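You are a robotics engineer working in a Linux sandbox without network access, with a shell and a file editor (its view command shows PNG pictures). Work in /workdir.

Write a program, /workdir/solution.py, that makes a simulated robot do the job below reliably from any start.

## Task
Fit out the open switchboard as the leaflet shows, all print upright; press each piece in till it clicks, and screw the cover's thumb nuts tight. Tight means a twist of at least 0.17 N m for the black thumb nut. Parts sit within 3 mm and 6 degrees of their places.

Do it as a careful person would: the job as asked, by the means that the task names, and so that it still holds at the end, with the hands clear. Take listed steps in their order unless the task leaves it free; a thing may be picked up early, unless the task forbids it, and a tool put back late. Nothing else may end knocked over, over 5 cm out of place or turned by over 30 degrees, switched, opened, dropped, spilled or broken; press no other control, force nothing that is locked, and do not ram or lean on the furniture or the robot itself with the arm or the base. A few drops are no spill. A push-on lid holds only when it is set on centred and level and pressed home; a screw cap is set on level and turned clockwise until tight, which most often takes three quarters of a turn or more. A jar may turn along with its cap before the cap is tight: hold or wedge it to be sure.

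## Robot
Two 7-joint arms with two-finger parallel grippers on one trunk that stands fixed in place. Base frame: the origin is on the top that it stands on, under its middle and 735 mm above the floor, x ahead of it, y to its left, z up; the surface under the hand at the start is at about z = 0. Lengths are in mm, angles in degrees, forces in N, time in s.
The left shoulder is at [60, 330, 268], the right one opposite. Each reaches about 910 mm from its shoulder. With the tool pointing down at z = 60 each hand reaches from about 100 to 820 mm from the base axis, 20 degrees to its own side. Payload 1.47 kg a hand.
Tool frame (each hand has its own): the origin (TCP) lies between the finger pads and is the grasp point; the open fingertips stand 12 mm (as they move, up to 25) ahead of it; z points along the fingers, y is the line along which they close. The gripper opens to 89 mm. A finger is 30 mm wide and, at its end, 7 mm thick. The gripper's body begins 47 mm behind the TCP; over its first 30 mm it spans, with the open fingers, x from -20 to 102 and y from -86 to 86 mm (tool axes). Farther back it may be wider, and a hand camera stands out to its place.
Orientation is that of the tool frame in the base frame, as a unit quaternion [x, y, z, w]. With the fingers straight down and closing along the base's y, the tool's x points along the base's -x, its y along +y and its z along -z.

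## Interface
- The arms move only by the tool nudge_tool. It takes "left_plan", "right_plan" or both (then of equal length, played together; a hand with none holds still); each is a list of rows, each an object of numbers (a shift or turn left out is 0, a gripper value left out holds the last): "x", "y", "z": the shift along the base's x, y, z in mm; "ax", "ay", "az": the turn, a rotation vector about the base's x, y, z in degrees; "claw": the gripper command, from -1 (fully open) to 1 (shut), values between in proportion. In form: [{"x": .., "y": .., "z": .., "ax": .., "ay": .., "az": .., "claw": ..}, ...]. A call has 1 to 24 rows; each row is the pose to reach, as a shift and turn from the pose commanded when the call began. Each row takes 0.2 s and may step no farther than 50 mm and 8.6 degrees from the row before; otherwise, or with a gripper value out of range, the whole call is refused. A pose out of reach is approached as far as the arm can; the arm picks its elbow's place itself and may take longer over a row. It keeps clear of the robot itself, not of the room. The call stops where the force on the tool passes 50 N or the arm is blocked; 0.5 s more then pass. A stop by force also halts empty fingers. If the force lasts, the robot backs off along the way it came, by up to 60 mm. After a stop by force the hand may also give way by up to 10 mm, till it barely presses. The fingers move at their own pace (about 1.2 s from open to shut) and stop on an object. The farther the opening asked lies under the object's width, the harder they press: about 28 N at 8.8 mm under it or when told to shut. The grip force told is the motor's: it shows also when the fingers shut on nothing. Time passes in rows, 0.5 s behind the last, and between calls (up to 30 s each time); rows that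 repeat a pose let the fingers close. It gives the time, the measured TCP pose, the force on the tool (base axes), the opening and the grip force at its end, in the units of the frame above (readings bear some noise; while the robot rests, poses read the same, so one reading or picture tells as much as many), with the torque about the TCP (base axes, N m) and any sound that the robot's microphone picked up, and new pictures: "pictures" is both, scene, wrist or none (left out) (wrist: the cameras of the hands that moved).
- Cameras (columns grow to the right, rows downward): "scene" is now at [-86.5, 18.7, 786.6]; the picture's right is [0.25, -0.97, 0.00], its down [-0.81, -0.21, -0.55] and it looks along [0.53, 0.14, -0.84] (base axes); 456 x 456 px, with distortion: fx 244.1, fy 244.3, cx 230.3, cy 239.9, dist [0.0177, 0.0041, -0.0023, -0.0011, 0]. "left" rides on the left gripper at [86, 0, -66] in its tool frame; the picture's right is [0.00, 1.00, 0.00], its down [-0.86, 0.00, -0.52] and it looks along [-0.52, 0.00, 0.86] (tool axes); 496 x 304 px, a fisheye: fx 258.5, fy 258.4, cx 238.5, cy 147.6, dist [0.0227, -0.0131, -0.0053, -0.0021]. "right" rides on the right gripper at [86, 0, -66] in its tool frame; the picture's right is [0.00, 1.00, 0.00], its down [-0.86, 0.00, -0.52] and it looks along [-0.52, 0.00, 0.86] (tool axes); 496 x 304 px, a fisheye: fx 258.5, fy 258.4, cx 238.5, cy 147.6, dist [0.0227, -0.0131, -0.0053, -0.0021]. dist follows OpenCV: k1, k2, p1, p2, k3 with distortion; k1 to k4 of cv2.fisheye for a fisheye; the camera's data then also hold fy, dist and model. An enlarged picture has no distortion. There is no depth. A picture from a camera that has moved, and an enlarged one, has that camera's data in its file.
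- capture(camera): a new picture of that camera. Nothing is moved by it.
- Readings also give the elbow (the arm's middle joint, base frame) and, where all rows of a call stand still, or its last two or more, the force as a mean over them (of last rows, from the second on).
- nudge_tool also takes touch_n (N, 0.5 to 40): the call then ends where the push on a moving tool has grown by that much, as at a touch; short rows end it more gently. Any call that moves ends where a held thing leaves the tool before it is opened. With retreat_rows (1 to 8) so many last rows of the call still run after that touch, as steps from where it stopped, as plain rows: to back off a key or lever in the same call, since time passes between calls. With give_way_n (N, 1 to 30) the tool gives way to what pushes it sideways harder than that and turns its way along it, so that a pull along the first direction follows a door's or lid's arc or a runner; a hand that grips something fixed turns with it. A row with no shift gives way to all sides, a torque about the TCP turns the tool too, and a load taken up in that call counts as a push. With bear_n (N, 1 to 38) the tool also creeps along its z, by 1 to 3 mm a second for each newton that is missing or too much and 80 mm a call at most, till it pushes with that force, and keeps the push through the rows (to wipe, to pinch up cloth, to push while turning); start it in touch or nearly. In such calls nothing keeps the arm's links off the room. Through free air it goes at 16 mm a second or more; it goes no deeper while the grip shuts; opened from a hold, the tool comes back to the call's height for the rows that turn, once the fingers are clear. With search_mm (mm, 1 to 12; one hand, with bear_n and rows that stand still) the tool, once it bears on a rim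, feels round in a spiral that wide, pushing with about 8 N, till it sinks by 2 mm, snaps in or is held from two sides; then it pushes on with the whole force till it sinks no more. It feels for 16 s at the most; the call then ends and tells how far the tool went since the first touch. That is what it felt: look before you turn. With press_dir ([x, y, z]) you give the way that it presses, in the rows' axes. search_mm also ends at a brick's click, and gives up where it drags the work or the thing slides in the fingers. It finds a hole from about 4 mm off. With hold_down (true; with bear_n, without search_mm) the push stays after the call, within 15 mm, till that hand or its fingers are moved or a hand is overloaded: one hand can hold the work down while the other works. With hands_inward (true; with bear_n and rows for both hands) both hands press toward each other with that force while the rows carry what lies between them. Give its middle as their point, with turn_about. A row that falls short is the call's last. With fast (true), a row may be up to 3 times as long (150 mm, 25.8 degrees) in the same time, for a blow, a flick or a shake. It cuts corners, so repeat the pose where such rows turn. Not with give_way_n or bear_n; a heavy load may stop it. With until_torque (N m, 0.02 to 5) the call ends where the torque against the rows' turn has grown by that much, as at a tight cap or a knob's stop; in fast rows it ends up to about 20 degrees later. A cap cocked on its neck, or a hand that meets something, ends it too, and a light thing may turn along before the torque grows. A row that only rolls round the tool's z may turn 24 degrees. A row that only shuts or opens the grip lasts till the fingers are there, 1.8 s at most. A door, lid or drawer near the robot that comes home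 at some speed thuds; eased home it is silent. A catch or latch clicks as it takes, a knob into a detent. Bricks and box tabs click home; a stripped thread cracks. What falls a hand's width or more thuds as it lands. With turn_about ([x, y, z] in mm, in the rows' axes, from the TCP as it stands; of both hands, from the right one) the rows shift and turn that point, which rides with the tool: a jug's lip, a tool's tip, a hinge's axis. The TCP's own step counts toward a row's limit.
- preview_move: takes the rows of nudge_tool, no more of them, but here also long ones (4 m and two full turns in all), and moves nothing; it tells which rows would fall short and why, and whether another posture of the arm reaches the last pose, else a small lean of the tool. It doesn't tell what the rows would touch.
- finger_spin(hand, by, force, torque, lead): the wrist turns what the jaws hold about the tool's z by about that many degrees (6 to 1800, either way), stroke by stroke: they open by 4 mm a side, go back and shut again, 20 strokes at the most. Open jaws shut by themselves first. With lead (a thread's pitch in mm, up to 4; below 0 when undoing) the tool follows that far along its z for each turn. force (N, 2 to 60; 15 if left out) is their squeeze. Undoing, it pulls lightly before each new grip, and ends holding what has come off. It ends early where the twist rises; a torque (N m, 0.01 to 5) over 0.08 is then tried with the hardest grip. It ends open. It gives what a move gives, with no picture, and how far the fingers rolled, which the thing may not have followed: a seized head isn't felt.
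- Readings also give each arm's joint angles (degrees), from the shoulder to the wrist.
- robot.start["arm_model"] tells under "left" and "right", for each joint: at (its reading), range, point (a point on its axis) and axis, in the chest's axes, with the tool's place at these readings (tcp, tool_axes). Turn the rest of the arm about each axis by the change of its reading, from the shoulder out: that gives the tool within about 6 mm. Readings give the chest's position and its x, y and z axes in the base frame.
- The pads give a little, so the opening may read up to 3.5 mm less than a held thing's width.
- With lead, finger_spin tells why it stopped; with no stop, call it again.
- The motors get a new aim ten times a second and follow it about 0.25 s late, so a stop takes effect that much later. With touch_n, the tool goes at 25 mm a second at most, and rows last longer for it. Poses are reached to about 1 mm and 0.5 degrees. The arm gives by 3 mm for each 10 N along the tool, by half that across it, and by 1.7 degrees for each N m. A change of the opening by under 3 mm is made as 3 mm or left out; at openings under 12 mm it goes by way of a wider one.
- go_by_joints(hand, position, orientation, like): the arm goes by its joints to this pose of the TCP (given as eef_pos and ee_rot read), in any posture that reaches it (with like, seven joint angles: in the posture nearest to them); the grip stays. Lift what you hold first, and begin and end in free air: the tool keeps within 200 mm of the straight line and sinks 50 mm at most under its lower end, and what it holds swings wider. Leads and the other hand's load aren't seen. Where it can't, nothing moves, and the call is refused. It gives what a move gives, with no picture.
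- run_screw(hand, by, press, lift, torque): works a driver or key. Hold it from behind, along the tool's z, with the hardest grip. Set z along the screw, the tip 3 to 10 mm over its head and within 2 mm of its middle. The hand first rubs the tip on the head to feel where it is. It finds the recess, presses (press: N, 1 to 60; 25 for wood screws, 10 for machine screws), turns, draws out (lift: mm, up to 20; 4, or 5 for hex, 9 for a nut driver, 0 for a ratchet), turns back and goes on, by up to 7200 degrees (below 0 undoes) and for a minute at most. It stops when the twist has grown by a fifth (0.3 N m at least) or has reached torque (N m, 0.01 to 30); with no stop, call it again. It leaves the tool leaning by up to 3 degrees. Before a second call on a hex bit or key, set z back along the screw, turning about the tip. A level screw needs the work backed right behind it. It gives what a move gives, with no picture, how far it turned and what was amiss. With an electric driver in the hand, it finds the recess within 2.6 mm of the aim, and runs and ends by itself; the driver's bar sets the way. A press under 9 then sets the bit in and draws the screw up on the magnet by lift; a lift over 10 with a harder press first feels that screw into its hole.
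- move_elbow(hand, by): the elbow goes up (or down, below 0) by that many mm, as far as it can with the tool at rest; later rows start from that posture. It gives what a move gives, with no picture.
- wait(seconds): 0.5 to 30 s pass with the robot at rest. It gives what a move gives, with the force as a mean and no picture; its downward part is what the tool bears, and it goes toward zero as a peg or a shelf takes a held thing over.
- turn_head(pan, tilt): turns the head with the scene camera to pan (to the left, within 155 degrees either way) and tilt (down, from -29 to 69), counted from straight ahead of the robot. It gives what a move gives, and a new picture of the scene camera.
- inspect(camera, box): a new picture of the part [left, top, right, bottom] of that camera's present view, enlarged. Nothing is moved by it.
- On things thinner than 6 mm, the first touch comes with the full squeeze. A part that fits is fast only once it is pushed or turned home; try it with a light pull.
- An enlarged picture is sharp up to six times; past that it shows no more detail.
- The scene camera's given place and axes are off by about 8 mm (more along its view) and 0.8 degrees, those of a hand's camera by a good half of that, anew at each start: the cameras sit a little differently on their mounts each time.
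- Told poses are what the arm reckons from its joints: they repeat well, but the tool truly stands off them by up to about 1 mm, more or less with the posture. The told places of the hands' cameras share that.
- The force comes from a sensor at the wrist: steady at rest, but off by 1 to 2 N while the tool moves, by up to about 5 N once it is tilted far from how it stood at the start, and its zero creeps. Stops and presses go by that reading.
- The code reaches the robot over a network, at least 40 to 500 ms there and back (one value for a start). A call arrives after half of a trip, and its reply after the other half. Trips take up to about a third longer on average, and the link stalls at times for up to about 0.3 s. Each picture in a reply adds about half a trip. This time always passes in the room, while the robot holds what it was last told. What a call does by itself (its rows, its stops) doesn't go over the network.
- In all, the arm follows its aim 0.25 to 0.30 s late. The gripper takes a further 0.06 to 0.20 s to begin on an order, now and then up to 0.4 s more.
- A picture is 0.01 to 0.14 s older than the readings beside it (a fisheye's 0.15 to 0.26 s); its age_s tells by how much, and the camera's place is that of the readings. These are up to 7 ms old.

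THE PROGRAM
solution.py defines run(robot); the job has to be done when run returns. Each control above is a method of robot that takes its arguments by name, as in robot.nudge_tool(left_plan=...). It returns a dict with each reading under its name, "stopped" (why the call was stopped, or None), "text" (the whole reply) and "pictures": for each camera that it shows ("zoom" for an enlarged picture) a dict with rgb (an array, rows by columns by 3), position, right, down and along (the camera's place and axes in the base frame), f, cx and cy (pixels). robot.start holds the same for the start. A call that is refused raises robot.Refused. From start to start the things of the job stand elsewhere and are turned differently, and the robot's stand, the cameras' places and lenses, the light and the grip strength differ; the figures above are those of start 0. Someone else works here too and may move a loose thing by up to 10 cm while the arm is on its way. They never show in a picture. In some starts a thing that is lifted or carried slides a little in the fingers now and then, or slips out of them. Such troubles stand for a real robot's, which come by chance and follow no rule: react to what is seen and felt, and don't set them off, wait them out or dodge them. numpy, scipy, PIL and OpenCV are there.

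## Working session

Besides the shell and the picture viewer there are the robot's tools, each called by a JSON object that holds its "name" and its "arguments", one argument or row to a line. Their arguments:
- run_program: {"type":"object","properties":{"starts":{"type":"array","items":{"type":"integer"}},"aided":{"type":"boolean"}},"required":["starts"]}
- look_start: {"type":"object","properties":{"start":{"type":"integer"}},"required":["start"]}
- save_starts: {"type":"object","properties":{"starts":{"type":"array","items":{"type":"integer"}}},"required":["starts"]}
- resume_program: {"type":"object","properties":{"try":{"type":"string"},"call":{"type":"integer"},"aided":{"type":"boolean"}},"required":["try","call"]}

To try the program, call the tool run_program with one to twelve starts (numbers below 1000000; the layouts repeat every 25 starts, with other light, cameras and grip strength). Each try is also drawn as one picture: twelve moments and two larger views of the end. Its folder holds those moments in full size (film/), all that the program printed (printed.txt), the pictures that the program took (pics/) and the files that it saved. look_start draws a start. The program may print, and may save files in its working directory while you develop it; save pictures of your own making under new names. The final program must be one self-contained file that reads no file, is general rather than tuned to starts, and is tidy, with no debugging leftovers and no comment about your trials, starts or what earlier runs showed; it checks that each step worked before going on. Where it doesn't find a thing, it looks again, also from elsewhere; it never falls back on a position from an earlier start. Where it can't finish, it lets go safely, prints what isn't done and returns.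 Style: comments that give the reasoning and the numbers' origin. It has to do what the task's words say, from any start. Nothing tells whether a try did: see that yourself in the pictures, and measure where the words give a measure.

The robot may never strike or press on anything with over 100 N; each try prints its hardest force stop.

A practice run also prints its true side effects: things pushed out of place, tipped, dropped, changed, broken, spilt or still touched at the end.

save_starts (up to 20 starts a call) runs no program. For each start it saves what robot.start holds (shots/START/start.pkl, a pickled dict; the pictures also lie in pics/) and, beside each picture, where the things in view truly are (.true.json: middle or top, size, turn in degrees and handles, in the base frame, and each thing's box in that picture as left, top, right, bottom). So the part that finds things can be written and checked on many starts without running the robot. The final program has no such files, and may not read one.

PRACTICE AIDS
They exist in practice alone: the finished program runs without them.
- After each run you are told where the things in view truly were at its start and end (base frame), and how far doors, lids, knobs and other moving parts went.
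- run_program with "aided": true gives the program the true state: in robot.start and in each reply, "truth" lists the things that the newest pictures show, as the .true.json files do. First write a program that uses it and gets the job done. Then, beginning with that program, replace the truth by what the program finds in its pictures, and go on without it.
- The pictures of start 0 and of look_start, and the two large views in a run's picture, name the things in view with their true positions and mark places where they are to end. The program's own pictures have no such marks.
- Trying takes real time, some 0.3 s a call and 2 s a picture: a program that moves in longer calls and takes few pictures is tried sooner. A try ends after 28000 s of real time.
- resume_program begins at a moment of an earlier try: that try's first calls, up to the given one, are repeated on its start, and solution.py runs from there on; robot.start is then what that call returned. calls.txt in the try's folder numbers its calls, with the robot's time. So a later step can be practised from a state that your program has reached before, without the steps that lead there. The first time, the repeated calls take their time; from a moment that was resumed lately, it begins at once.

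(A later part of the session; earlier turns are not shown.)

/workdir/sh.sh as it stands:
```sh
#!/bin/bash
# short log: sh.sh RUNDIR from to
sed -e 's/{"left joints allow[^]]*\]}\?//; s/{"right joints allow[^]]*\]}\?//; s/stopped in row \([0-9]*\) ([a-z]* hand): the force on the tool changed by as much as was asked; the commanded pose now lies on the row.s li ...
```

```bash
cd /workdir && grep INSERT runs/024_start8/printed.txt | cut -c1-80; grep -E "INSERT" runs/024_start7/printed.txt | tail -2; grep -h "search" runs/024_start8/printed.txt | head -3 | cut -c1-1500; ./sh.sh runs/024_start8 198 256 230
```

```text
[53] INSERT blue bar real 292 cpu 24
[93] INSERT green bar real 516 cpu 26
[110] INSERT entry plate real 624 cpu 26
[126] INSERT main switch real 717 cpu 27
[148] INSERT leakage switch real 854 cpu 28
[174] INSERT surge base real 1034 cpu 29
[201] INSERT cartridge real 1201 cpu 30
[210] INSERT cartridge real 1262 cpu 30
[237] INSERT cartridge real 1407 cpu 31
[245] INSERT cartridge real 1485 cpu 31
[263] INSERT green breaker real 1587 cpu 32
[291] INSERT green breaker real 1669 cpu 33
[307] INSERT blue breaker real 1713 cpu 34
[336] INSERT yellow breaker real 1800 cpu 35
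[352] INSERT blue breaker real 1856 cpu 36
[365] INSERT blue breaker real 1903 cpu 37
[392] INSERT yellow breaker real 1994 cpu 38
[408] INSERT cover real 2056 cpu 39
[427] INSERT nut real 2132 cpu 41
[445] INSERT nut real 2424 cpu 42
[474] INSERT blank real 2730 cpu 45
[514] INSERT blank real 2902 cpu 50
[757] INSERT nut real 3895 cpu 50
[783] INSERT nut real 3985 cpu 51
[39] search 19s missing [] cover [783. 589.  11.] [0 0 1] 0.91; cartridge [300. -57.   7.] [-1  0  0] 0.03; cartridge [392. -70.   7.] [1 0 0] 0.06; blue bar [552. 176.   5.] [0 1 0] 0.14; nut [714. 365.   8.] [0 0 1] 1.00; leakage switch [242.  73.  18.] [1 0 0] 0.53; green breaker [458.  40.  37.] [0 0 1] 0.67; blank [602. 283.   9.] [1 0 0] 0.06; blue breaker [477.  80.  37.] [0 0 1] 0.83; main switch [375.  39.  37.] [0 0 1] 1.49; green breaker [257. 245.  37.] [0 0 1] 1.01; surge base [144. 199.  18.] [-1  0  0] 0.14; nut [422. 175.   8.] [0 0 1] 1.00; blue breaker [383. 141.  37.] [0 0 1] 1.17; yellow breaker [382. 244.  37.] [0 0 1] 2.75; yellow breaker [298. 297.  37.] [0 0 1] 1.71; entry plate [700. 272.  17.] [0 0 1] 1.00; blank [317. 124.   8.] [-1  0  0] 0.08; green bar [637. 179.   5.] [0 1 0] 0.05
[208]   t440 nudge_ l {'bear_n': 8, 'search_mm': 2} [483.2 341.8 104. ] [-36.1  -0.7 104. ] F [-0.2, -0.5, -0.4] o 38.4 g 26.8 stopped in row 12 (left hand): it sank and bears again, or is held from two sides; the commanded pose is now the measured one {'the left tool went since the first touch': [-0.7, -0.4, -5.4]}
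[209]   t444 nudge_ l {'bear_n': 8, 'search_mm': 4} [483.8 341.9  98. ] [-35.6  -1.   98. ] F [0.6, -0.4, -0.4] o 38.4 g 26.9 stopped in row 12 (left hand): it sank and bears again, or is held from two sides; the commanded pose is now the measured one {'the left tool went since the first touch': [0.3, -0.1, -5.8]}
[198]   t419 nudge_ l {'touch_n': 8} [359.1 110.  157.4] [-287.7  -77.2  157.4] F [2.3, 0.6, 0.6] o 51.2 g 0.0  
[198]       miss [-0.9 -0.2  0.3] [ 0.1 -0.2 -0.2]
[199]   t421 nudge_ l {'open': 0.0} [359.9 110.7 157.6] [-286.6  -77.2  157.6] F [3.1, 0.8, 1.0] o 38.4 g 27.1  
[200]   t422 nudge_ r {'open': 58.8} [360.   78.6 138.8] [-309.2 -100.   138.8] F [-0.2, -0.2, -0.5] o 58.8 g 0.1  
[201]   t423 nudge_ r  [360.1  28.4 187.6] [-344.6 -135.6  187.6] F [-0.2, -0.2, -0.4] o 58.8 g 0.1  
[201] INSERT cartridge real 1201 cpu 30
[202]   t426 go_by_ r  [ 355.  -329.7  354. ] [-601.1 -385.6  354. ] F [0.1, -0.2, 0.0] o 58.8 g 0.1  
[203]   t431 go_by_ l  [482.6 342.2 160.3] [-36.3   0.  160.3] F [0.1, -0.4, -1.2] o 38.4 g 27.4  
[204]    sight cartridge 0.95 col 0.97 tool on piece [ 0.2 -0.8 -1.6] [-0.2  0.1  0.1]
[204]    fit aim box 0.58 shift [-0.4  0.   0.3] turn [-0. -0. -0.]
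[205]   t433 nudge_ l {'touch_n': 8} [482.2 340.5 139.4] [-37.8  -0.9 139.4] F [0.1, -0.5, -0.9] o 38.4 g 27.4  
[205]       miss [-0.5 -0.5 -0.3] [-0.  -0.1  0.1]
[206]    sight cartridge 0.94 col 0.97 tool on piece [-0.4 -0.9 -1.6] [-0.3  0.1  0.1]
[206]    fit aim box 0.60 shift [-0.3 -0.1  0.3] turn [-0.  -0.1  0. ]
[207]   t435 nudge_ l {'touch_n': 5} [483.2 342.1 110.4] [-35.9  -0.5 110.4] F [0.0, -1.1, -1.7] o 38.4 g 26.9 stopped in row 4 (left hand): TOUCH 
[207]       miss [ 0.2  1.  22.4] [-0.1 -0.1  0.1]
[208]   t440 nudge_ l {'bear_n': 8, 'search_mm': 2} [483.2 341.8 104. ] [-36.1  -0.7 104. ] F [-0.2, -0.5, -0.4] o 38.4 g 26.8 stopped in row 12 (left hand): it sank and bears again, or is held from two sides; the commanded pose i
[209]   t444 nudge_ l {'bear_n': 8, 'search_mm': 4} [483.8 341.9  98. ] [-35.6  -1.   98. ] F [0.6, -0.4, -0.4] o 38.4 g 26.9 stopped in row 12 (left hand): it sank and bears again, or is held from two sides; the commanded pose is
[209] TROUBLE At the cartridge: the cartridge has met something on its way in.
[210]   t446 nudge_ l  [483.8 341.9 162. ] [-35.6  -1.  162. ] F [0.0, -0.3, -1.4] o 38.4 g 27.0  
[210] INSERT cartridge real 1262 cpu 30
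[211]   t446 go_by_ l  [483.9 341.9 161.6] [-35.6  -1.1 161.6] F [0.0, -0.4, -1.1] o 38.4 g 27.5  
[212]    sight cartridge 0.95 col 0.96 tool on piece [-0.3 -0.8 -1.6] [-0.2  0.1  0.2]
[212]    fit aim box 0.59 shift [-0.6 -0.1  0.5] turn [-0. -0.  0.]
[213]   t448 nudge_ l {'touch_n': 8} [482.  341.1 139.3] [-37.5  -0.3 139.3] F [0.1, -0.8, -1.4] o 38.4 g 27.3  
[213]       miss [-1.  -0.2 -0.5] [ 0.2 -0.2 -0.1]
[214]    sight cartridge 0.93 col 0.97 tool on piece [ 0.1 -0.9 -1.5] [-0.2 -0.   0.2]
[214]    fit aim box 0.60 shift [0.1 0.2 0.2] turn [-0. -0.  0.]
[215]   t451 nudge_ l {'touch_n': 5} [482.2 341.2 111. ] [-37.3  -0.4 111. ] F [0.1, 0.4, -0.7] o 38.4 g 27.4 stopped in row 4 (left hand): TOUCH 
[215]       miss [-0.4  0.3 23.1] [-0.3 -0.1  0.4]
[216]   t455 nudge_ l {'bear_n': 8, 'search_mm': 2} [484.  342.4 103.9] [-35.1  -0.8 103.9] F [-0.1, -0.1, -0.7] o 38.4 g 26.8 stopped in row 12 (left hand): it sank and bears again, or is held from two sides; the commanded pose i
[217]   t469 nudge_ l {'bear_n': 8, 'search_mm': 4} [483.  341.7  93.6] [-36.3  -0.6  93.6] F [-0.2, 0.0, -0.1] o 38.4 g 27.4 stopped in row 12 (left hand): it sank and bears again, or is held from two sides; the commanded pose is
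[218]   t472 nudge_ l {'bear_n': 10, 'give_way_n': 2} [483.6 341.9  92.2] [-35.8  -0.9  92.2] F [-1.6, 0.5, 9.9] o 38.4 g 27.1  {'heard': 'snap'}
[219]   t474 nudge_ l {'bear_n': 1, 'give_way_n': 1} [483.3 341.8  92.3] [-36.1  -0.8  92.3] F [-0.2, -0.3, 2.1] o 38.4 g 27.4  
[220]   t475 nudge_ l {'open': 47.8} [482.8 341.3  91.8] [-36.8  -0.8  91.8] F [-0.1, -0.3, -0.4] o 47.6 g 0.0  
[221]   t476 nudge_ l  [483.9 341.6 161.4] [-35.8  -1.3 161.4] F [0.1, -0.5, -1.2] o 47.6 g 0.1  
[222]   t478 go_by_ r  [ 351.9 -182.   271.3] [-499.  -278.8  271.3] F [-0.4, -0.1, -0.5] o 58.8 g 0.1  
[223] sure cartridge 0.15
[223] PICK cartridge right [393.  -68.6   6.9] score 2.00 merit 1.00 w 49.8 o 63.8 z [  0.   0. -10.]
[224]   t484 go_by_ r  [392.7 -68.5 134. ] [-390.  -227.3  134. ] F [-0.1, 0.0, -0.2] o 58.8 g 0.1  
[225]   t485 nudge_ r {'open': 63.8} [392.8 -68.6 134. ] [-390.  -227.4  134. ] F [-0.2, 0.0, -0.3] o 64.0 g 0.2  
[227]   t491 nudge_ r {'touch_n': 8} [392.9 -69.   24.7] [-390.2 -227.8   24.7] F [-0.1, -0.1, -0.5] o 64.0 g 0.0  
[227]       miss [-0.2  0.5 -0.1] [-0.  -0.1  0.3]
[228]   t493 nudge_ r {'open': 0.0} [392.9 -69.   25. ] [-390.2 -227.8   25. ] F [-0.1, -0.1, -0.2] o 50.1 g 27.9  
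[229]   t494 nudge_ r  [393.4 -69.3 124.6] [-390.  -228.3  124.6] F [-0.1, -0.5, -0.2] o 50.1 g 27.6  
[229] HANDOVER
[230]   t501 go_by_ r  [359.5  67.3 139. ] [-317.6 -107.7  139. ] F [0.0, 0.0, -0.7] o 50.1 g 27.2  
[231]   t503 go_by_ l  [359.5 173.9 208.8] [-242.3  -32.2  208.8] F [2.7, 0.8, -0.2] o 47.6 g 0.0  
[232]   t504 nudge_ l {'open': 50.8} [359.9 173.7 208.9] [-242.1  -32.6  208.9] F [2.2, 0.8, 0.6] o 50.4 g 0.0  
[233]    sight cartridge 0.86 col 0.57 tool on piece [-0.8  0.3  0.6] [ 0.4 -0.1  0.1]
[234]   t509 nudge_ l {'touch_n': 8} [358.7 109.9 145.9] [-288.1  -77.   145.9] F [2.6, 1.0, 0.1] o 50.4 g 0.1  
[234]       miss [-0.5  0.2 -0.1] [-0.1  0.  -0.1]
[235]   t510 nudge_ l {'open': 0.0} [359.7 110.2 146.2] [-287.1  -77.4  146.2] F [3.7, 1.1, 0.4] o 38.4 g 27.7  
[236]   t512 nudge_ r {'open': 58.8} [359.2  67.4 138.8] [-317.7 -107.4  138.8] F [0.1, 0.0, -0.5] o 58.8 g 0.1  
[237]   t513 nudge_ r  [359.3  17.9 187.4] [-352.6 -142.5  187.4] F [-0.2, -0.1, -0.1] o 58.8 g 0.1  
[237] INSERT cartridge real 1407 cpu 31
[238]   t515 go_by_ l  [494.7 355.  160.5] [-18.7   0.5 160.5] F [0.2, -0.5, -0.9] o 38.4 g 27.4  
[239]    sight cartridge 0.89 col 0.97 tool on piece [-0.1 -0.1 -1.2] [-0.  -0.2  0. ]
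[239]    fit aim box 0.60 shift [-0.7 -0.6  0.6] turn [-0. -0. -0.]
[240]   t517 nudge_ l {'touch_n': 8} [494.3 353.3 139.1] [-20.2  -0.4 139.1] F [0.2, -0.3, -1.4] o 38.4 g 27.8  
[240]       miss [-0.4 -0.1 -0.5] [-0.4 -0.1  0. ]
[241]    sight cartridge 0.87 col 0.97 tool on piece [ 0.2 -0.6 -1.5] [-0.1 -0.2 -0.1]
[241]    fit aim box 0.61 shift [ 0.2  0.6 -0.2] turn [0. 0. 0.]
[242]   t520 nudge_ l {'touch_n': 5} [495.1 353.1 115.6] [-19.7  -1.1 115.6] F [-0.4, -0.6, -2.2] o 38.4 g 27.9 stopped in row 4 (left hand): TOUCH 
[242]       miss [ 0.5 -0.2 28. ] [ 0.1  0.1 -0.1]
[243]   t526 nudge_ l {'bear_n': 8, 'search_mm': 2} [495.  353.7 103.4] [-19.4  -0.6 103.4] F [0.2, -0.1, -0.2] o 38.4 g 28.3 stopped in row 12 (left hand): it sank and bears again, or is held from two sides; the commanded pose is
[244]   t541 nudge_ l {'bear_n': 8, 'search_mm': 4} [496.7 354.1  94.5] [-17.9  -1.5  94.5] F [-0.2, -0.3, -0.4] o 38.4 g 28.3 stopped in row 12 (left hand): it sank and bears again, or is held from two sides; the commanded pose i
[244] TROUBLE At the cartridge: the cartridge has met something on its way in.
[245]   t542 nudge_ l  [496.7 353.7 162. ] [-18.2  -1.8 162. ] F [0.0, -0.4, -1.5] o 38.4 g 27.9  
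[245] INSERT cartridge real 1485 cpu 31
[246]   t543 go_by_ l  [495.4 354.  161.4] [-18.9  -0.7 161.4] F [0.1, -0.4, -1.0] o 38.4 g 27.8  
[247]    sight cartridge 0.88 col 0.97 tool on piece [ 0.2 -0.4 -1.3] [-0.2 -1.3 -0.1]
[247]    fit aim box 0.59 shift [-0.5 -0.3  0.6] turn [-0. -0.  0.]
[248]   t545 nudge_ l {'touch_n': 8} [494.1 352.7 140. ] [-20.7  -0.7 140. ] F [-0.2, -0.8, -0.8] o 38.4 g 28.2  
[248]       miss [-0.4 -0.3  0.3] [-0.2  0.4  0.2]
[249]    sight cartridge 0.87 col 0.97 tool on piece [ 0.7 -0.5 -1.7] [-0.3 -1.1 -0. ]
[249]    fit aim box 0.60 shift [ 0.2 -0.  -0.1] turn [ 0.  0. -0.]
[250]   t548 nudge_ l {'touch_n': 5} [494.8 352.7 109.5] [-20.2  -1.2 109.5] F [0.9, 0.0, -0.8] o 38.4 g 27.7 stopped in row 4 (left hand): TOUCH 
[250]       miss [ 0.4 -0.  21.6] [ 0.3 -0.  -0.1]
[251]   t552 nudge_ l {'bear_n': 8, 'search_mm': 2} [495.1 352.7 103.2] [-20.   -1.4 103.2] F [0.7, 0.2, -0.7] o 38.4 g 28.0 stopped in row 12 (left hand): it sank and bears again, or is held from two sides; the commanded pose is 
[252]   t565 nudge_ l {'bear_n': 8, 'search_mm': 4} [494.6 353.4  93.3] [-19.9  -0.5  93.3] F [0.8, -0.1, -0.9] o 38.4 g 27.4 stopped in row 12 (left hand): it sank and bears again, or is held from two sides; the commanded pose is
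[253]   t567 nudge_ l {'bear_n': 10, 'give_way_n': 2} [494.9 353.6  91.9] [-19.5  -0.6  91.9] F [-1.9, -0.8, 10.1] o 38.4 g 28.1  {'heard': 'snap'}
[254]   t570 nudge_ l {'bear_n': 1, 'give_way_n': 1} [494.3 353.2  91.9] [-20.2  -0.5  91.9] F [-0.3, -0.3, 2.7] o 38.4 g 28.4  
[255]   t571 nudge_ l {'open': 47.8} [494.  353.   90.8] [-20.6  -0.4  90.8] F [-0.1, -0.3, -0.7] o 47.6 g 0.1  
[256]   t572 nudge_ l  [492.4 352.4 161. ] [-22.1   0.3 161. ] F [0.2, -0.3, -0.8] o 47.6 g 0.0  
[256] PICK green breaker left [458.1  39.5  37.3] score 2.00 merit 1.00 w 44.8 o 58.8 z [  0.   0. -10.]
```

```bash
cd /workdir && ./sh.sh runs/024_start7 344 470 330 | grep -E "sight|miss|bear_n|TROUBLE|fit aim" | sed -e 's/stopped in row [0-9]* (left hand)://; s/; the commanded pose is now the measured one//; s/the left tool went since the first touch/went/; s/nudge_ l//' | cut -c1-215 | head -70
```

```text
[346]    sight cartridge 0.91 col 0.97 tool on piece [ 1.1  0.6 -0.9] [0.3 0.2 0.1]
[346]    fit aim box 0.67 shift [ 0.2 -0.7  0.3] turn [-0.1 -0.  -0.1]
[347]       miss [-0.7 -0.1 -0.1] [-0.2  0.   0.3]
[348]    sight cartridge 0.88 col 0.97 tool on piece [ 1.3  0.9 -0.9] [0.5 0.7 0.5]
[348]    fit aim box 0.67 shift [0.2 0.2 0.1] turn [0.  0.  0.1]
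[349]       miss [ 0.4  0.2 22.8] [ 0.3 -0.3 -0.3]
[350]   t776  {'bear_n': 8, 'search_mm': 2} [496.2 355.6 102.5] [-18.1   0.9 102.5] F [0.2, 0.4, 0.7] o 38.5 g 27.7  it sank and bears again, or is held from two sides {'went': [0.3, 0.9, -5.9]}
[351]   t789  {'bear_n': 8, 'search_mm': 4} [495.6 355.2  95.5] [-18.8   1.   95.5] F [0.0, 0.5, 0.5] o 38.5 g 27.8  it sank and bears again, or is held from two sides {'went': [-0.8, -0.4, -6.6]}
[351] TROUBLE At the cartridge: the cartridge has met something on its way in.
[354]    sight cartridge 0.92 col 0.97 tool on piece [ 0.8  0.8 -0.7] [0.4 1.5 0.2]
[354]    fit aim box 0.67 shift [-0.2 -0.4  0.4] turn [0. 0. 0.]
[355]       miss [-0.8 -0.2  0.7] [-0.  -0.2 -0.3]
[356]    sight cartridge 0.91 col 0.97 tool on piece [ 1.   0.8 -0.6] [0.4 1.6 0.1]
[356]    fit aim box 0.67 shift [0.3 0.2 0.1] turn [ 0. -0.  0.]
[357]       miss [-0.2  0.3 23. ] [ 0.1 -0.2  0. ]
[358]   t802  {'bear_n': 8, 'search_mm': 2} [496.  354.6 102.3] [-18.9   0.3 102.3] F [-0.1, 0.3, 0.4] o 38.5 g 27.7  it sank and bears again, or is held from two sides {'went': [0.3, -0.2, -6.3]}
[359]   t814  {'bear_n': 8, 'search_mm': 4} [496.  353.9  95.3] [-19.4  -0.2  95.3] F [-0.4, 0.9, 1.0] o 38.5 g 27.9  it sank and bears again, or is held from two sides {'went': [-0.1, -0.7, -7.0]}
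[359] TROUBLE At the cartridge: the cartridge has met something on its way in.
[362]    sight cartridge 0.89 col 0.97 tool on piece [ 1.3  1.3 -1.5] [0.4 1.6 0. ]
[362]    fit aim box 0.67 shift [-0.  -0.6 -0.7] turn [0.  0.1 0. ]
[363]       miss [-0.1 -0.9 -0.5] [-0.  -0.1 -0.2]
[364]    sight cartridge 0.87 col 0.97 tool on piece [ 1.3  0.9 -0.3] [0.4 2.4 0.4]
[364] TROUBLE At the cartridge: the cartridge sits badly in the fingers.
[366]    sight cartridge 0.86 col 0.97 tool on piece [ 1.4  0.8 -0.8] [0.5 1.8 0.1]
[369]       miss [ 1.2 -0.7  2.8] [-0.1 -0.3  0.1]
[375]       miss [-0.1 -0.3 -0.9] [ 0.2 -0.1  0. ]
[379]    sight cartridge 0.91 col 0.97 tool on piece [-1.   1.6 -1.5] [0.4 0.3 0. ]
[379]    fit aim box 0.67 shift [-0.2 -0.6 -0.2] turn [ 0.1 -0.   0.1]
[380]       miss [-0.4 -1.2 -0.3] [ 0.5 -0.  -0.1]
[381]    sight cartridge 0.86 col 0.97 tool on piece [-0.4  0.7 -0.6] [0.2 0.3 0.3]
[381]    fit aim box 0.68 shift [0.4 0.2 0.5] turn [-0.   0.  -0.1]
[382]       miss [ 0.6  0.8 23.7] [-0.1  0.2  0.3]
[383]   t852  {'bear_n': 8, 'search_mm': 2} [496.4 354.9 101.9] [-18.4   0.3 101.9] F [0.1, 0.5, 0.4] o 38.5 g 27.3  it sank and bears again, or is held from two sides {'went': [-0.4, -0.5, -6.6]}
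[384]   t857  {'bear_n': 8, 'search_mm': 4} [496.9 355.9  95.9] [-17.4   0.6  95.9] F [-0.2, 0.6, 0.6] o 38.5 g 27.7  it sank and bears again, or is held from two sides {'went': [-0.1, 0.6, -5.7]}
[384] TROUBLE At the cartridge: the cartridge has met something on its way in.
[387]    sight cartridge 0.92 col 0.97 tool on piece [-0.5  1.2 -0.8] [0.1 0.2 0.2]
[387]    fit aim box 0.67 shift [ 0.  -0.6  0.3] turn [-0.  0. -0.]
[388]       miss [-0.1 -0.6  0.6] [-0.3 -0.3 -0.5]
[389]    sight cartridge 0.87 col 0.97 tool on piece [-0.3  0.9 -0.6] [0.1 0.1 0.1]
[389]    fit aim box 0.67 shift [0.2 0.3 0.3] turn [0. 0. 0.]
[390]       miss [ 0.9  0.5 23.1] [-0.   0.1 -0. ]
[391]   t872  {'bear_n': 8, 'search_mm': 2} [496.6 355.5 101.9] [-17.9   0.5 101.9] F [0.0, 0.8, 0.2] o 38.5 g 28.4  it sank and bears again, or is held from two sides {'went': [-0.4, -0.1, -6.3]}
[392]   t889  {'bear_n': 8, 'search_mm': 4} [496.7 355.5  93.4] [-17.8   0.5  93.4] F [-3.3, 1.4, 8.3] o 38.5 g 28.1  {'went': [-0.1, -0.2, -8.5]}
[392] TROUBLE At the cartridge: the cartridge has met something on its way in.
[396]    sight cartridge 0.92 col 0.96 tool on piece [-0.8  0.7 -0.6] [0.  1.8 0.2]
[396]    fit aim box 0.67 shift [-0.1 -0.3  0.3] turn [ 0.  0. -0.]
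[397]       miss [-0.6  0.6 -0.1] [-0.1  0.1 -0.2]
[398]    sight cartridge 0.88 col 0.97 tool on piece [-0.5  0.9 -0.2] [ 0.1  2.  -0. ]
[398] TROUBLE At the cartridge: the cartridge sits badly in the fingers.
[400]    sight cartridge 0.90 col 0.97 tool on piece [-0.2  1.  -0.4] [0.  2.  0.1]
[402]       miss [0.1 0.8 6.9] [0.  0.1 0.1]
[408]       miss [0.1 0.3 0.5] [-0.  -0.3  0.2]
[412]    sight cartridge 0.90 col 0.97 tool on piece [ 0.2  1.3 -0. ] [ 0.4 -0.  -0.1]
[412]    fit aim box 0.67 shift [-0.3 -0.8  0.2] turn [ 0.   0.  -0.2]
[413]       miss [ 0.2 -1.2  0.5] [ 0.3 -0.1 -0. ]
[414]    sight cartridge 0.89 col 0.97 tool on piece [ 0.5  0.8 -0.1] [0.3 0.1 0.2]
[414]    fit aim box 0.68 shift [0.5 0.6 0.2] turn [0.  0.  0.1]
[415]       miss [ 0.1  0.3 22.6] [ 0.1 -0.1 -0.2]
[416]   t935  {'bear_n': 8, 'search_mm': 2} [495.4 354.8  94. ] [-19.2   0.9  94. ] F [-0.2, 0.7, 0.7] o 38.5 g 28.4  it sank and bears again, or is held from two sides {'went': [-0.6, -0.3, -14.7]}
[417]   t939  {'bear_n': 8, 'search_mm': 4} [495.  354.9  92.9] [-19.4   1.3  92.9] F [0.1, 0.6, 0.9] o 38.5 g 28.3  it sank and bears again, or is held from two sides {'went': [-0.6, -0.1, -1.0], 'heard': 'snap'
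[417] TROUBLE At the cartridge: the cartridge has met something on its way in.
[420]    sight cartridge 0.90 col 0.97 tool on piece [0.4 0.8 0.1] [ 0.3 -0.3  0.2]
[420]    fit aim box 0.67 shift [ 0.  -0.4  0.4] turn [-0.  0.  0.]
[421]       miss [-0.5 -0.2  0.4] [ 0.2 -0.1  0.1]
[422]    sight cartridge 0.91 col 0.97 tool on piece [ 0.6  1.  -0.2] [ 0.4 -0.2  0.1]
[422]    fit aim box 0.68 shift [ 0.1  0.2 -0.3] turn [0. 0. 0.]
[423]       miss [ 0.5  0.1 22.9] [-0.2  0.1 -0. ]
[424]   t951  {'bear_n': 8, 'search_mm': 2} [496.  354.9 102.3] [-18.7   0.5 102.3] F [-0.3, 0.0, 0.3] o 38.5 g 27.7  it sank and bears again, or is held from two sides {'went': [0.1, -0.2, -6.3]}
[425]   t968  {'bear_n': 8, 'search_mm': 4} [496.7 355.2  93.7] [-18.    0.3  93.7] F [0.1, 0.0, 1.0] o 38.5 g 28.1  it sank and bears again, or is held from two sides {'went': [0.4, 0.3, -8.7]}
[425] TROUBLE At the cartridge: the cartridge has met something on its way in.
```

```bash
cd /workdir && ./sh.sh runs/024_start7 596 640 400 | sed -e 's/stopped in row [0-9]* (left hand)://; s/; the commanded pose is now the measured one//; s/the left tool went since the first touch/went/; s/nudge_ l//' | cut -c1-330 | head -70
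```

```text
[596]   t1324  {'open': 39.0} [717.5 374.3 133.9] [ 152.1 -141.8  133.9] F [0.1, 0.0, 0.9] o 38.5 g 0.0  
[598]   t1329  {'touch_n': 8} [717.  375.7  32.7] [ 152.8 -140.4   32.7] F [0.1, 0.2, 0.6] o 38.5 g 0.0  
[598]       miss [-0.5  0.7 -0.3] [0.  0.1 0.1]
[599]   t1331  {'open': 0.0} [717.2 375.7  33.1] [ 152.9 -140.6   33.1] F [0.1, 0.0, 0.7] o 23.1 g 27.6  
[600]   t1332   [717.  374.7 132.8] [ 152.1 -141.1  132.8] F [0.1, -0.1, 0.3] o 23.1 g 27.7  
[600] INSERT nut real 2863 cpu 44
[601]   t1338 go_by_ l  [373.3 296.4 132.9] [-147.    45.5  132.9] F [0.1, 0.0, 0.9] o 23.1 g 27.4  
[602]    sight nut 0.82 col 0.92 tool on piece [ 0.4  0.9 -0.7] [ 0. -0.  0.]
[602]    fit aim box 0.60 shift [ 0.3 -2.2  0.7] turn [ 0.   0.  -0.5]
[603]   t1340  {'touch_n': 8} [373.5 296.6 115.5] [-146.7   45.5  115.5] F [0.2, 0.2, 0.9] o 23.1 g 28.2  
[603]       miss [-0.   0.1  0.3] [ 0.   0.  -0.2]
[604]    sight nut 0.80 col 0.92 tool on piece [ 0.6  0.9 -0.9] [-0.1  0.1 -0. ]
[604]    fit aim box 0.68 shift [0.3 0.7 0.1] turn [0.  0.  0.1]
[605]   t1342  {'touch_n': 5} [374.  296.6  95.9] [-146.4   45.1   95.9] F [0.1, 0.2, 1.4] o 23.1 g 27.9  TOUCH 
[605]       miss [ 0.6 -0.2  8.3] [-0.1 -0.3 -0.4]
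[606]   t1344  {'bear_n': 3, 'give_way_n': 2} [373.9 296.7  95.9] [-146.4   45.3   95.9] F [-0.4, -2.6, 3.8] o 23.1 g 28.1  
[607]   t1404 finger l {'by': 1080, 'force': 20, 'torque': 0.26, 'lead': 1} [374.  296.2  92.7] [-146.6   44.9   92.7] F [-0.1, -0.1, 0.8] o 35.2 g 0.1  {'fingers rolled': 930.0, 'strokes': 6}
[608]   t1464 finger l {'by': 1080, 'force': 20, 'torque': 0.26, 'lead': 1} [373.7 296.7  89. ] [-146.5   45.4   89. ] F [-0.1, -0.2, 1.0] o 35.2 g 0.0  {'fingers rolled': 940.0, 'strokes': 6}
[609]   t1506 finger l {'by': 1080, 'force': 20, 'torque': 0.26, 'lead': 1} [375.5 296.7  98.4] [-145.2   44.2   98.4] F [0.1, -0.2, 0.5] o 0.0 g 22.7 the force on the tool passed its limit at 50 N (the readings are from after the stop) {'stops so far': '1, the hardest at 50 N', 'fingers rolled': 308.0, 'strokes': 3}
[610]   t1508 finger l {'by': 1080, 'force': 20, 'torque': 0.26, 'lead': 1} [375.6 296.6  98.7] [-145.2   44.    98.7] F [-0.1, -0.2, 0.4] o 0.0 g 23.2 the jaws are shut, and hold nothing {'stops so far': '1, the hardest at 50 N', 'fingers rolled': 0.0, 'strokes': 0}
[611]   t1510 finger l {'by': 1080, 'force': 20, 'torque': 0.26, 'lead': 1} [375.6 296.6  98.7] [-145.2   44.    98.7] F [-0.1, -0.2, 0.5] o 0.0 g 23.0 the jaws are shut, and hold nothing {'stops so far': '1, the hardest at 50 N', 'fingers rolled': 0.0, 'strokes': 0}
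[611] TROUBLE At the nut: the nut doesn't get tight.
[612]   t1511  {'open': 9.0} [376.  296.5  99.3] [-145.    43.7   99.3] F [0.0, -0.5, 1.6] o 9.9 g 0.1  {'stops so far': '1, the hardest at 50 N'}
[613]   t1512   [374.4 297.3 169.2] [-145.6   45.4  169.2] F [0.1, -0.1, 0.8] o 9.9 g 0.0  {'stops so far': '1, the hardest at 50 N'}
[613] LOOKAROUND [373.4 296.8  89.6]
[614]   t1516 go_by_ l  [392.6 340.6 307.2] [-102.2   63.3  307.2] F [0.0, -0.5, 0.5] o 9.9 g 0.0  {'stops so far': '1, the hardest at 50 N'}
[616]   t1519 go_by_ l  [337.5 327.9 306.8] [-150.2   93.1  306.8] F [-0.1, -0.4, 0.6] o 9.9 g 0.0  {'stops so far': '1, the hardest at 50 N'}
[618]   t1526 go_by_ l  [332.8 272.7 306.9] [-192.4   57.2  306.9] F [0.0, -0.3, 0.7] o 9.9 g 0.0  {'stops so far': '1, the hardest at 50 N'}
[620]   t1528 go_by_ l  [384.2 250.6 306.8] [-171.5    5.3  306.8] F [-0.3, 0.1, 0.7] o 9.9 g 0.0  {'stops so far': '1, the hardest at 50 N'}
[622]   t1531 go_by_ l  [421.1 293.1 307. ] [-115.4    9.5  307. ] F [-0.4, -0.2, 0.4] o 9.9 g 0.0  {'stops so far': '1, the hardest at 50 N'}
[623] search 1s missing ['nut'] nut [678. 337.   8.] [0 0 1] 1.00; blank [374.  -9.   8.] [1 0 0] 0.06; blank [614. 247.   8.] [1 0 0] 0.07
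[623] PICK nut left [678.4 337.4   8.5] score 2.00 merit 1.00 w 25 o 39 z [ -0.  -0. -10.]
[624]   t1535 go_by_ l  [678.4 337.2 134.1] [  98.2 -140.5  134.1] F [-0.1, -0.2, 0.4] o 9.9 g 0.1  {'stops so far': '1, the hardest at 50 N'}
[625]   t1536  {'open': 39.0} [678.3 337.4 134.3] [  98.3 -140.3  134.3] F [-0.1, -0.1, 0.5] o 38.7 g 0.1  {'stops so far': '1, the hardest at 50 N'}
[627]   t1542  {'touch_n': 8} [680.1 338.7  33.4] [ 100.5 -140.7   33.4] F [-0.2, -0.1, 0.6] o 38.7 g 0.1  {'stops so far': '1, the hardest at 50 N'}
[627]       miss [0.2 0.3 0.4] [-0.2  0.3  0. ]
[628]   t1543  {'open': 0.0} [680.  338.7  33.2] [ 100.4 -140.6   33.2] F [-0.2, -0.1, 0.6] o 24.4 g 27.5  {'stops so far': '1, the hardest at 50 N'}
[629]   t1545   [680.  338.9 132.8] [ 100.6 -140.5  132.8] F [-0.1, -0.3, 0.1] o 24.4 g 27.4  {'stops so far': '1, the hardest at 50 N'}
[629] INSERT nut real 3183 cpu 46
[630]   t1547 go_by_ l  [373.6 297.2 133.5] [-146.2   45.9  133.5] F [-0.3, -0.1, 0.3] o 24.4 g 28.2  {'stops so far': '1, the hardest at 50 N'}
[631]    sight nut 0.82 col 0.92 tool on piece [1.6 1.  0.2] [0.2 0.  0. ]
[631]    fit aim box 0.60 shift [ 1.  -1.7  0.6] turn [ 0.   0.  -0.3]
[632]   t1549  {'touch_n': 8} [373.9 297.2 115.5] [-146.    45.6  115.5] F [0.0, -0.1, 0.5] o 24.4 g 27.9  {'stops so far': '1, the hardest at 50 N'}
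[632]       miss [0.2 0.3 0.5] [ 0.   0.  -0.1]
[633]    sight nut 0.77 col 0.93 tool on piece [ 1.2  0.6 -0.4] [0.  0.2 0. ]
[633]    fit aim box 0.65 shift [-0.6  0.2  0.1] turn [ 0.  0. -0.]
[634]   t1551  {'touch_n': 5} [374.7 295.9 107. ] [-146.4   44.2  107. ] F [-0.3, -0.3, 0.8] o 24.4 g 28.2  TOUCH {'stops so far': '1, the hardest at 50 N'}
[634]       miss [ 1.  -0.8 19.2] [-0.1  0.2  0.4]
[635]   t1568  {'bear_n': 5, 'search_mm': 3} [372.1 298.8 106.8] [-146.2   48.   106.8] F [-1.1, -1.9, 5.2] o 24.4 g 27.6  {'went': [-2.4, 2.4, -0.2], 'stops so far': '1, the hardest at 50 N'}
[635] TROUBLE At the nut: the nut has missed its stud.
[636]   t1569   [372.1 298.9 132. ] [-146.1   48.1  132. ] F [-0.4, -0.1, 0.2] o 24.4 g 27.7  {'stops so far': '1, the hardest at 50 N'}
[636] INSERT nut real 3240 cpu 47
[637]   t1570 go_by_ l  [372.9 296.8 133.8] [-147.    46.1  133.8] F [-0.2, -0.1, 0.2] o 24.4 g 28.2  {'stops so far': '1, the hardest at 50 N'}
[638]    sight nut 0.82 col 0.93 tool on piece [ 1.6  0.7 -0.3] [-0.   0.2  0. ]
[638]    fit aim box 0.62 shift [ 0.7 -1.3  0.5] turn [ 0.   0.  -0.3]
[639]   t1572  {'touch_n': 8} [373.1 297.2 115.8] [-146.6   46.2  115.8] F [-0.2, -0.1, 0.4] o 24.4 g 27.8  {'stops so far': '1, the hardest at 50 N'}
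[639]       miss [-0.3  0.5  0.5] [-0.  -0.   0.5]
[640]    sight nut 0.74 col 0.93 tool on piece [ 1.3  0.9 -0.6] [0.1 0.4 0. ]
[640] TROUBLE At the nut: the nut sits badly in the fingers.
```

```bash
cd /workdir && for r in 024_start0 024_start2 024_start8 022_start1 022_start3 022_start4 022_start6; do echo == $r; ./sh.sh runs/$r 0 9999 400 | grep -B2 -E "finger l" | grep -vE "^--" | sed -e 's/stopped in row [0-9]* (left hand)://; s/{.by.: 1080[^}]*}//; s/the twist at the wrist rose to the torque asked for/TW/; s/nudge_ l//; s/\[[ 0-9.-]*\] \[/[/' | cut -c1-170; done
```

```text
== 024_start0
[598]       miss [-0.3 -0.1  0.2]
[599]   t1274  {'bear_n': 3, 'give_way_n': 2} [-145.8   45.3   96.3] F [2.7, 1.8, 2.1] o 24.3 g 27.8  
[600]   t1340 finger l  [-145.7   45.1   94.9] F [0.0, 0.3, 0.0] o 57.2 g 0.1  {'fingers rolled': 930.0, 'strokes': 6}
[601]   t1401 finger l  [-145.4   45.2   92.1] F [-0.2, 0.4, 0.0] o 35.1 g 0.0  {'fingers rolled': 940.0, 'strokes': 6}
[602]   t1438 finger l  [-144.5   44.9   90.5] F [0.3, 0.4, 0.0] o 35.5 g 0.1 TW {'fingers rolled': 324.0, 'strokes': 4}
[627]       miss [-0.   0.2 -0.1]
[628]   t1488  {'bear_n': 3, 'give_way_n': 2} [145.9  44.9  95.8] F [1.5, -1.0, -0.4] o 23.2 g 27.6  
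[629]   t1548 finger l  [146.6  45.   92.5] F [0.0, 0.8, 0.1] o 35.1 g 0.0  {'fingers rolled': 910.0, 'strokes': 6}
[630]   t1609 finger l  [146.6  44.6  90.2] F [0.0, 0.1, -0.4] o 35.1 g 0.1  {'fingers rolled': 930.0, 'strokes': 6}
[631]   t1645 finger l  [146.1  45.1  88.8] F [0.2, 0.1, -0.1] o 35.1 g 0.1 TW {'fingers rolled': 324.0, 'strokes': 4}
== 024_start2
[571]       miss [-0.3  0.1  0. ]
[572]   t1250  {'bear_n': 3, 'give_way_n': 2} [-147.    45.5   93.8] F [2.5, 1.7, 1.9] o 23.3 g 28.0  
[573]   t1310 finger l  [-145.5   45.2   90.8] F [-0.1, 0.3, 0.0] o 35.3 g 0.2  {'fingers rolled': 930.0, 'strokes': 6}
[574]   t1386 finger l  [-146.    44.7   87.6] F [0.1, 0.3, -0.3] o 88.8 g 0.1  {'fingers rolled': 940.0, 'strokes': 6}
[575]   t1450 finger l  [-146.2   45.2   95.2] F [0.2, 0.6, 0.1] o 88.8 g 0.0 TW {'fingers rolled': 324.0, 'strokes': 4}
[589]       miss [-0.4 -0.1  0. ]
[590]   t1476  {'bear_n': 3, 'give_way_n': 2} [146.8  45.7  96.2] F [-0.9, 0.3, 2.9] o 23.3 g 27.6  
[591]   t1535 finger l  [146.1  45.3  93.9] F [0.2, 0.3, 0.2] o 35.3 g 0.0  {'fingers rolled': 940.0, 'strokes': 6}
[592]   t1596 finger l  [146.1  45.1  92.4] F [0.2, 0.5, 0.4] o 35.3 g 0.1  {'fingers rolled': 900.0, 'strokes': 6}
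[593]   t1632 finger l  [145.9  45.4  92.2] F [0.4, 0.3, 0.3] o 35.5 g 0.0 TW {'fingers rolled': 325.0, 'strokes': 4}
== 024_start8
[432]       miss [ 0.  -0.3  0.3]
[433]   t917  {'bear_n': 3, 'give_way_n': 2} [-146.6   44.1   95.7] F [0.7, 1.0, 3.9] o 24.8 g 28.2  
[434]   t978 finger l  [-145.4   44.    93.6] F [0.0, -0.9, -0.6] o 36.8 g 0.0  {'fingers rolled': 930.0, 'strokes': 6}
[435]   t1037 finger l  [-145.8   45.    91. ] F [0.2, -0.6, -0.4] o 36.4 g 0.1  {'fingers rolled': 940.0, 'strokes': 6}
[436]   t1073 finger l  [-145.4   44.8   89.9] F [0.3, -0.5, -0.6] o 35.6 g 0.0 TW {'fingers rolled': 323.0, 'strokes': 4}
[450]       miss [ 0.1 -0.1  0.4]
[451]   t1096  {'bear_n': 3, 'give_way_n': 2} [145.1  44.5  96. ] F [1.4, -1.7, 3.1] o 24.8 g 28.0  
[452]   t1158 finger l  [146.1  44.6  93.4] F [-0.1, -0.7, -0.4] o 37.6 g 0.1  {'fingers rolled': 910.0, 'strokes': 6}
[453]   t1220 finger l  [146.4  44.9  91. ] F [0.2, -0.5, -0.3] o 37.6 g 0.1  {'fingers rolled': 900.0, 'strokes': 6}
[454]   t1256 finger l  [146.2  44.6  89.7] F [0.4, -0.6, -0.4] o 37.6 g 0.1 TW {'fingers rolled': 340.0, 'strokes': 4}
== 022_start1
[88]       miss [-0.2 -0.6 -0.1]
[89]   t194  {'bear_n': 3, 'give_way_n': 2} [-147.8   46.2   97.8] F [-0.3, 0.4, 3.0] o 24.8 g 27.6  
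[90]   t256 finger l  [-145.3   46.    94.3] F [0.2, -0.1, 0.2] o 38.0 g 0.1  {'fingers rolled': 930.0, 'strokes': 6}
fingers rolled: 930.0
strokes: 6
[91]   t319 finger l  [-145.3   45.9   92.3] F [0.5, 0.1, 0.4] o 38.0 g 0.0  {'fingers rolled': 940.0, 'strokes': 6}
fingers rolled: 940.0
strokes: 6
[92]   t356 finger l  [-144.9   45.7   91.7] F [0.4, 0.1, 0.3] o 37.3 g 0.0 TW {'fingers rolled': 314.0, 'strokes': 4}
[107]       miss [ 0.2 -0.5  0.1]
[108]   t386  {'bear_n': 3, 'give_way_n': 2} [146.   45.6  96.2] F [3.1, 0.9, 2.3] o 24.8 g 27.5  
[109]   t448 finger l  [146.   45.9  93.5] F [0.5, 0.1, 0.5] o 37.6 g 0.0  {'fingers rolled': 910.0, 'strokes': 6}
fingers rolled: 910.0
strokes: 6
[110]   t511 finger l  [146.3  46.   93.1] F [0.6, 0.3, 0.4] o 37.3 g 0.0  {'fingers rolled': 930.0, 'strokes': 6}
fingers rolled: 930.0
strokes: 6
[111]   t549 finger l  [146.3  45.6  92.9] F [0.6, 0.3, 0.5] o 36.3 g 0.0 TW {'fingers rolled': 322.0, 'strokes': 4}
== 022_start3
[89]       miss [-0.1  0.   0.2]
[90]   t180  {'bear_n': 3, 'give_way_n': 2} [-146.3   45.2   95.6] F [-1.2, 0.9, 3.3] o 24.8 g 27.9  
[91]   t246 finger l  [-146.8   45.2   91.7] F [0.2, 0.4, 0.5] o 37.6 g 0.1  {'fingers rolled': 1080.0, 'strokes': 7}
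fingers rolled: 1080.0
strokes: 7
[92]   t309 finger l  [-146.6   45.    88.5] F [0.2, 0.3, 0.5] o 37.2 g 0.1  {'fingers rolled': 970.0, 'strokes': 6}
fingers rolled: 970.0
strokes: 6
[93]   t333 finger l  [-146.8   45.1   88.3] F [0.1, 0.5, 0.4] o 35.2 g 0.2 TW {'fingers rolled': 146.0, 'strokes': 3}
[119]       miss [ 0.3 -0.4  0. ]
[120]   t384  {'bear_n': 3, 'give_way_n': 2} [145.6  45.4  96.4] F [0.4, -1.6, 3.6] o 24.8 g 27.8  
[121]   t446 finger l  [145.1  46.1  94.2] F [0.2, 0.2, 0.4] o 38.0 g 0.1  {'fingers rolled': 910.0, 'strokes': 6}
fingers rolled: 910.0
strokes: 6
[122]   t508 finger l  [145.4  46.2  91.9] F [0.0, 0.3, 0.7] o 38.0 g 0.1  {'fingers rolled': 930.0, 'strokes': 6}
fingers rolled: 930.0
strokes: 6
[123]   t553 finger l  [145.6  46.8  91.1] F [0.2, -0.1, 0.6] o 37.2 g 0.2 TW {'fingers rolled': 309.0, 'strokes': 5}
== 022_start4
[120]       miss [ 0.2 -0.3  0.1]
[121]   t250  {'bear_n': 3, 'give_way_n': 2} [-147.3   44.8   96.4] F [2.5, 3.0, 1.6] o 23.0 g 28.1  
[122]   t311 finger l  [-147.2   44.8   93. ] F [0.5, 0.4, -0.3] o 35.3 g 0.1  {'fingers rolled': 930.0, 'strokes': 6}
fingers rolled: 930.0
strokes: 6
[123]   t372 finger l  [-147.2   45.    90.4] F [0.7, 0.1, -0.4] o 35.3 g 0.1  {'fingers rolled': 940.0, 'strokes': 6}
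fingers rolled: 940.0
strokes: 6
[124]   t408 finger l  [-146.5   45.1   89.7] F [0.2, 0.3, -0.5] o 35.6 g 0.1 TW {'fingers rolled': 322.0, 'strokes': 4}
[139]       miss [ 0.2 -0.3 -0. ]
[140]   t432  {'bear_n': 3, 'give_way_n': 2} [146.1  45.2  95.8] F [1.7, 1.4, 3.0] o 24.8 g 27.7  
[141]   t495 finger l  [145.1  44.7  93.5] F [0.5, 0.3, -0.4] o 37.1 g 0.0  {'fingers rolled': 940.0, 'strokes': 6}
fingers rolled: 940.0
strokes: 6
[142]   t559 finger l  [145.4  44.5  92.5] F [0.3, 0.3, -0.4] o 36.4 g 0.0  {'fingers rolled': 900.0, 'strokes': 6}
fingers rolled: 900.0
strokes: 6
[143]   t596 finger l  [144.9  44.9  91.6] F [0.7, 0.3, -0.1] o 35.3 g 0.0 TW {'fingers rolled': 322.0, 'strokes': 4}
== 022_start6
[88]       miss [ 0.1 -0.1 -0.2]
[89]   t179  {'bear_n': 3, 'give_way_n': 2} [-144.8   45.    95.8] F [2.3, 1.3, 2.4] o 24.8 g 28.3  
[90]   t240 finger l  [-144.7   44.7   93. ] F [-0.1, -0.2, 0.1] o 37.7 g 0.1  {'fingers rolled': 930.0, 'strokes': 6}
fingers rolled: 930.0
strokes: 6
[91]   t302 finger l  [-144.8   44.5   90.4] F [-0.3, -0.7, 0.5] o 37.4 g 0.0  {'fingers rolled': 940.0, 'strokes': 6}
fingers rolled: 940.0
strokes: 6
[92]   t339 finger l  [-144.9   44.9   89. ] F [-0.1, -0.3, 0.4] o 37.4 g 0.1 TW {'fingers rolled': 290.0, 'strokes': 4}
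[107]       miss [-0.2  0.1 -0.2]
[108]   t365  {'bear_n': 3, 'give_way_n': 2} [146.9  45.   96.1] F [-1.0, 0.1, 3.1] o 24.4 g 27.8  
[109]   t428 finger l  [147.8  45.1  94.4] F [0.0, -0.3, 0.3] o 36.6 g 0.1  {'fingers rolled': 910.0, 'strokes': 6}
fingers rolled: 910.0
strokes: 6
[110]   t489 finger l  [148.   45.1  92.6] F [-0.1, -0.4, 0.4] o 35.1 g 0.1  {'fingers rolled': 930.0, 'strokes': 6}
fingers rolled: 930.0
strokes: 6
[111]   t527 finger l  [147.3  44.6  91. ] F [0.0, -0.5, 0.2] o 35.1 g 0.1 TW {'fingers rolled': 323.0, 'strokes': 4}
```

```bash
cd /workdir && cat pv.py; ./sh.sh runs/024_start8 156 182 200 | grep -vE "^\[[0-9]+\]   t" ; ls runs/024_start8/*.pkl | wc -l; du -sh runs
```

```text
"""pv.py RUNDIR out cols scale n n n : montage of saved views, with saved fits drawn if 'f' suffix"""
import sys,pickle,cv2,glob,numpy as np,mont
from sol import *
import tv
def loadv(d,n):
    r=pickle.load(open(f'{d}/v{int(n):04d}.pkl','rb'));c=Camera();c.error=r['error'];c.white=r['white'];c.calibrated=True
    t=r['told'];v=View(dict(rgb=cv2.imdecode(r['jpg'],1),position=t[:3,3],right=t[:3,0],down=t[:3,1],along=t[:3,2],f=r['f'],cx=r['centre'][0],cy=r['centre'][1]),c,[(gripper(round(o)),p) for o,p in r['hands']])
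    v.name=f'{int(n):04d}';v.side=r['side'];v.tool=r['hands'][0 if r['side']=='left' else 1][1];return v
if __name__=='__main__':
    d,out,cols,k=sys.argv[1:5];ims=[]
    for n in sys.argv[5:]:
        v=loadv(d,n.rstrip('f'));things=[]
        if n.endswith('f'):
            for f in glob.glob(f'{d}/f{v.name}_*.pkl'):
                name,p=pickle.load(open(f,'rb'));things.append((SHAPES.get(name,BOX),p))
        im=tv.draw(v,things,float(k)) if things else cv2.resize(v.rgb[:,:,::-1],None,fx=float(k),fy=float(k),interpolation=cv2.INTER_CUBIC)
        cv2.putText(im,n,(3,14),0,.5,(0,255,255),1);ims.append(im)
    mont.mont(ims,out,int(cols))
[159] PICK surge base right [144.1 198.9  17.8] score 1.86 merit 0.96 w 80.0 o 89 z [ -0.  -0. -10.]
[164]       miss [ 0.  -0.2 -0.3] [-0.1  0.1  0.3]
[166] HANDOVER
[170]    sight surge base 0.67 col 0.95 tool on piece [-1.9 -0.3  0.3] [-0.2  0.3  0.2]
[171]       miss [-1.   0.1 -0.8] [ 0.1 -0.   0. ]
[174] INSERT surge base real 1034 cpu 29
[176]    sight surge base 0.61 col 0.89 tool on piece [-0.2 -0.2 -1. ] [ 0.1 -0.4 -0.3]
[176]    fit aim box 0.62 shift [-0.9 -0.6  0.7] turn [-0. -0. -0.]
[177]       miss [-0.2 -0.7  0.1] [ 0.  -0.   0.2]
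[178]    sight surge base 0.55 col 0.76 tool on piece [-0.2 -0.5 -1.4] [ 0.2 -1.8 -0.1]
[178]    fit aim box 0.64 shift [ 0.1  0.5 -0.2] turn [ 0.  -0.   0.1]
[179]       miss [0.1 0.6 2.4] [-0.6 -0.2 -0.1]
281
1.7G	runs
```

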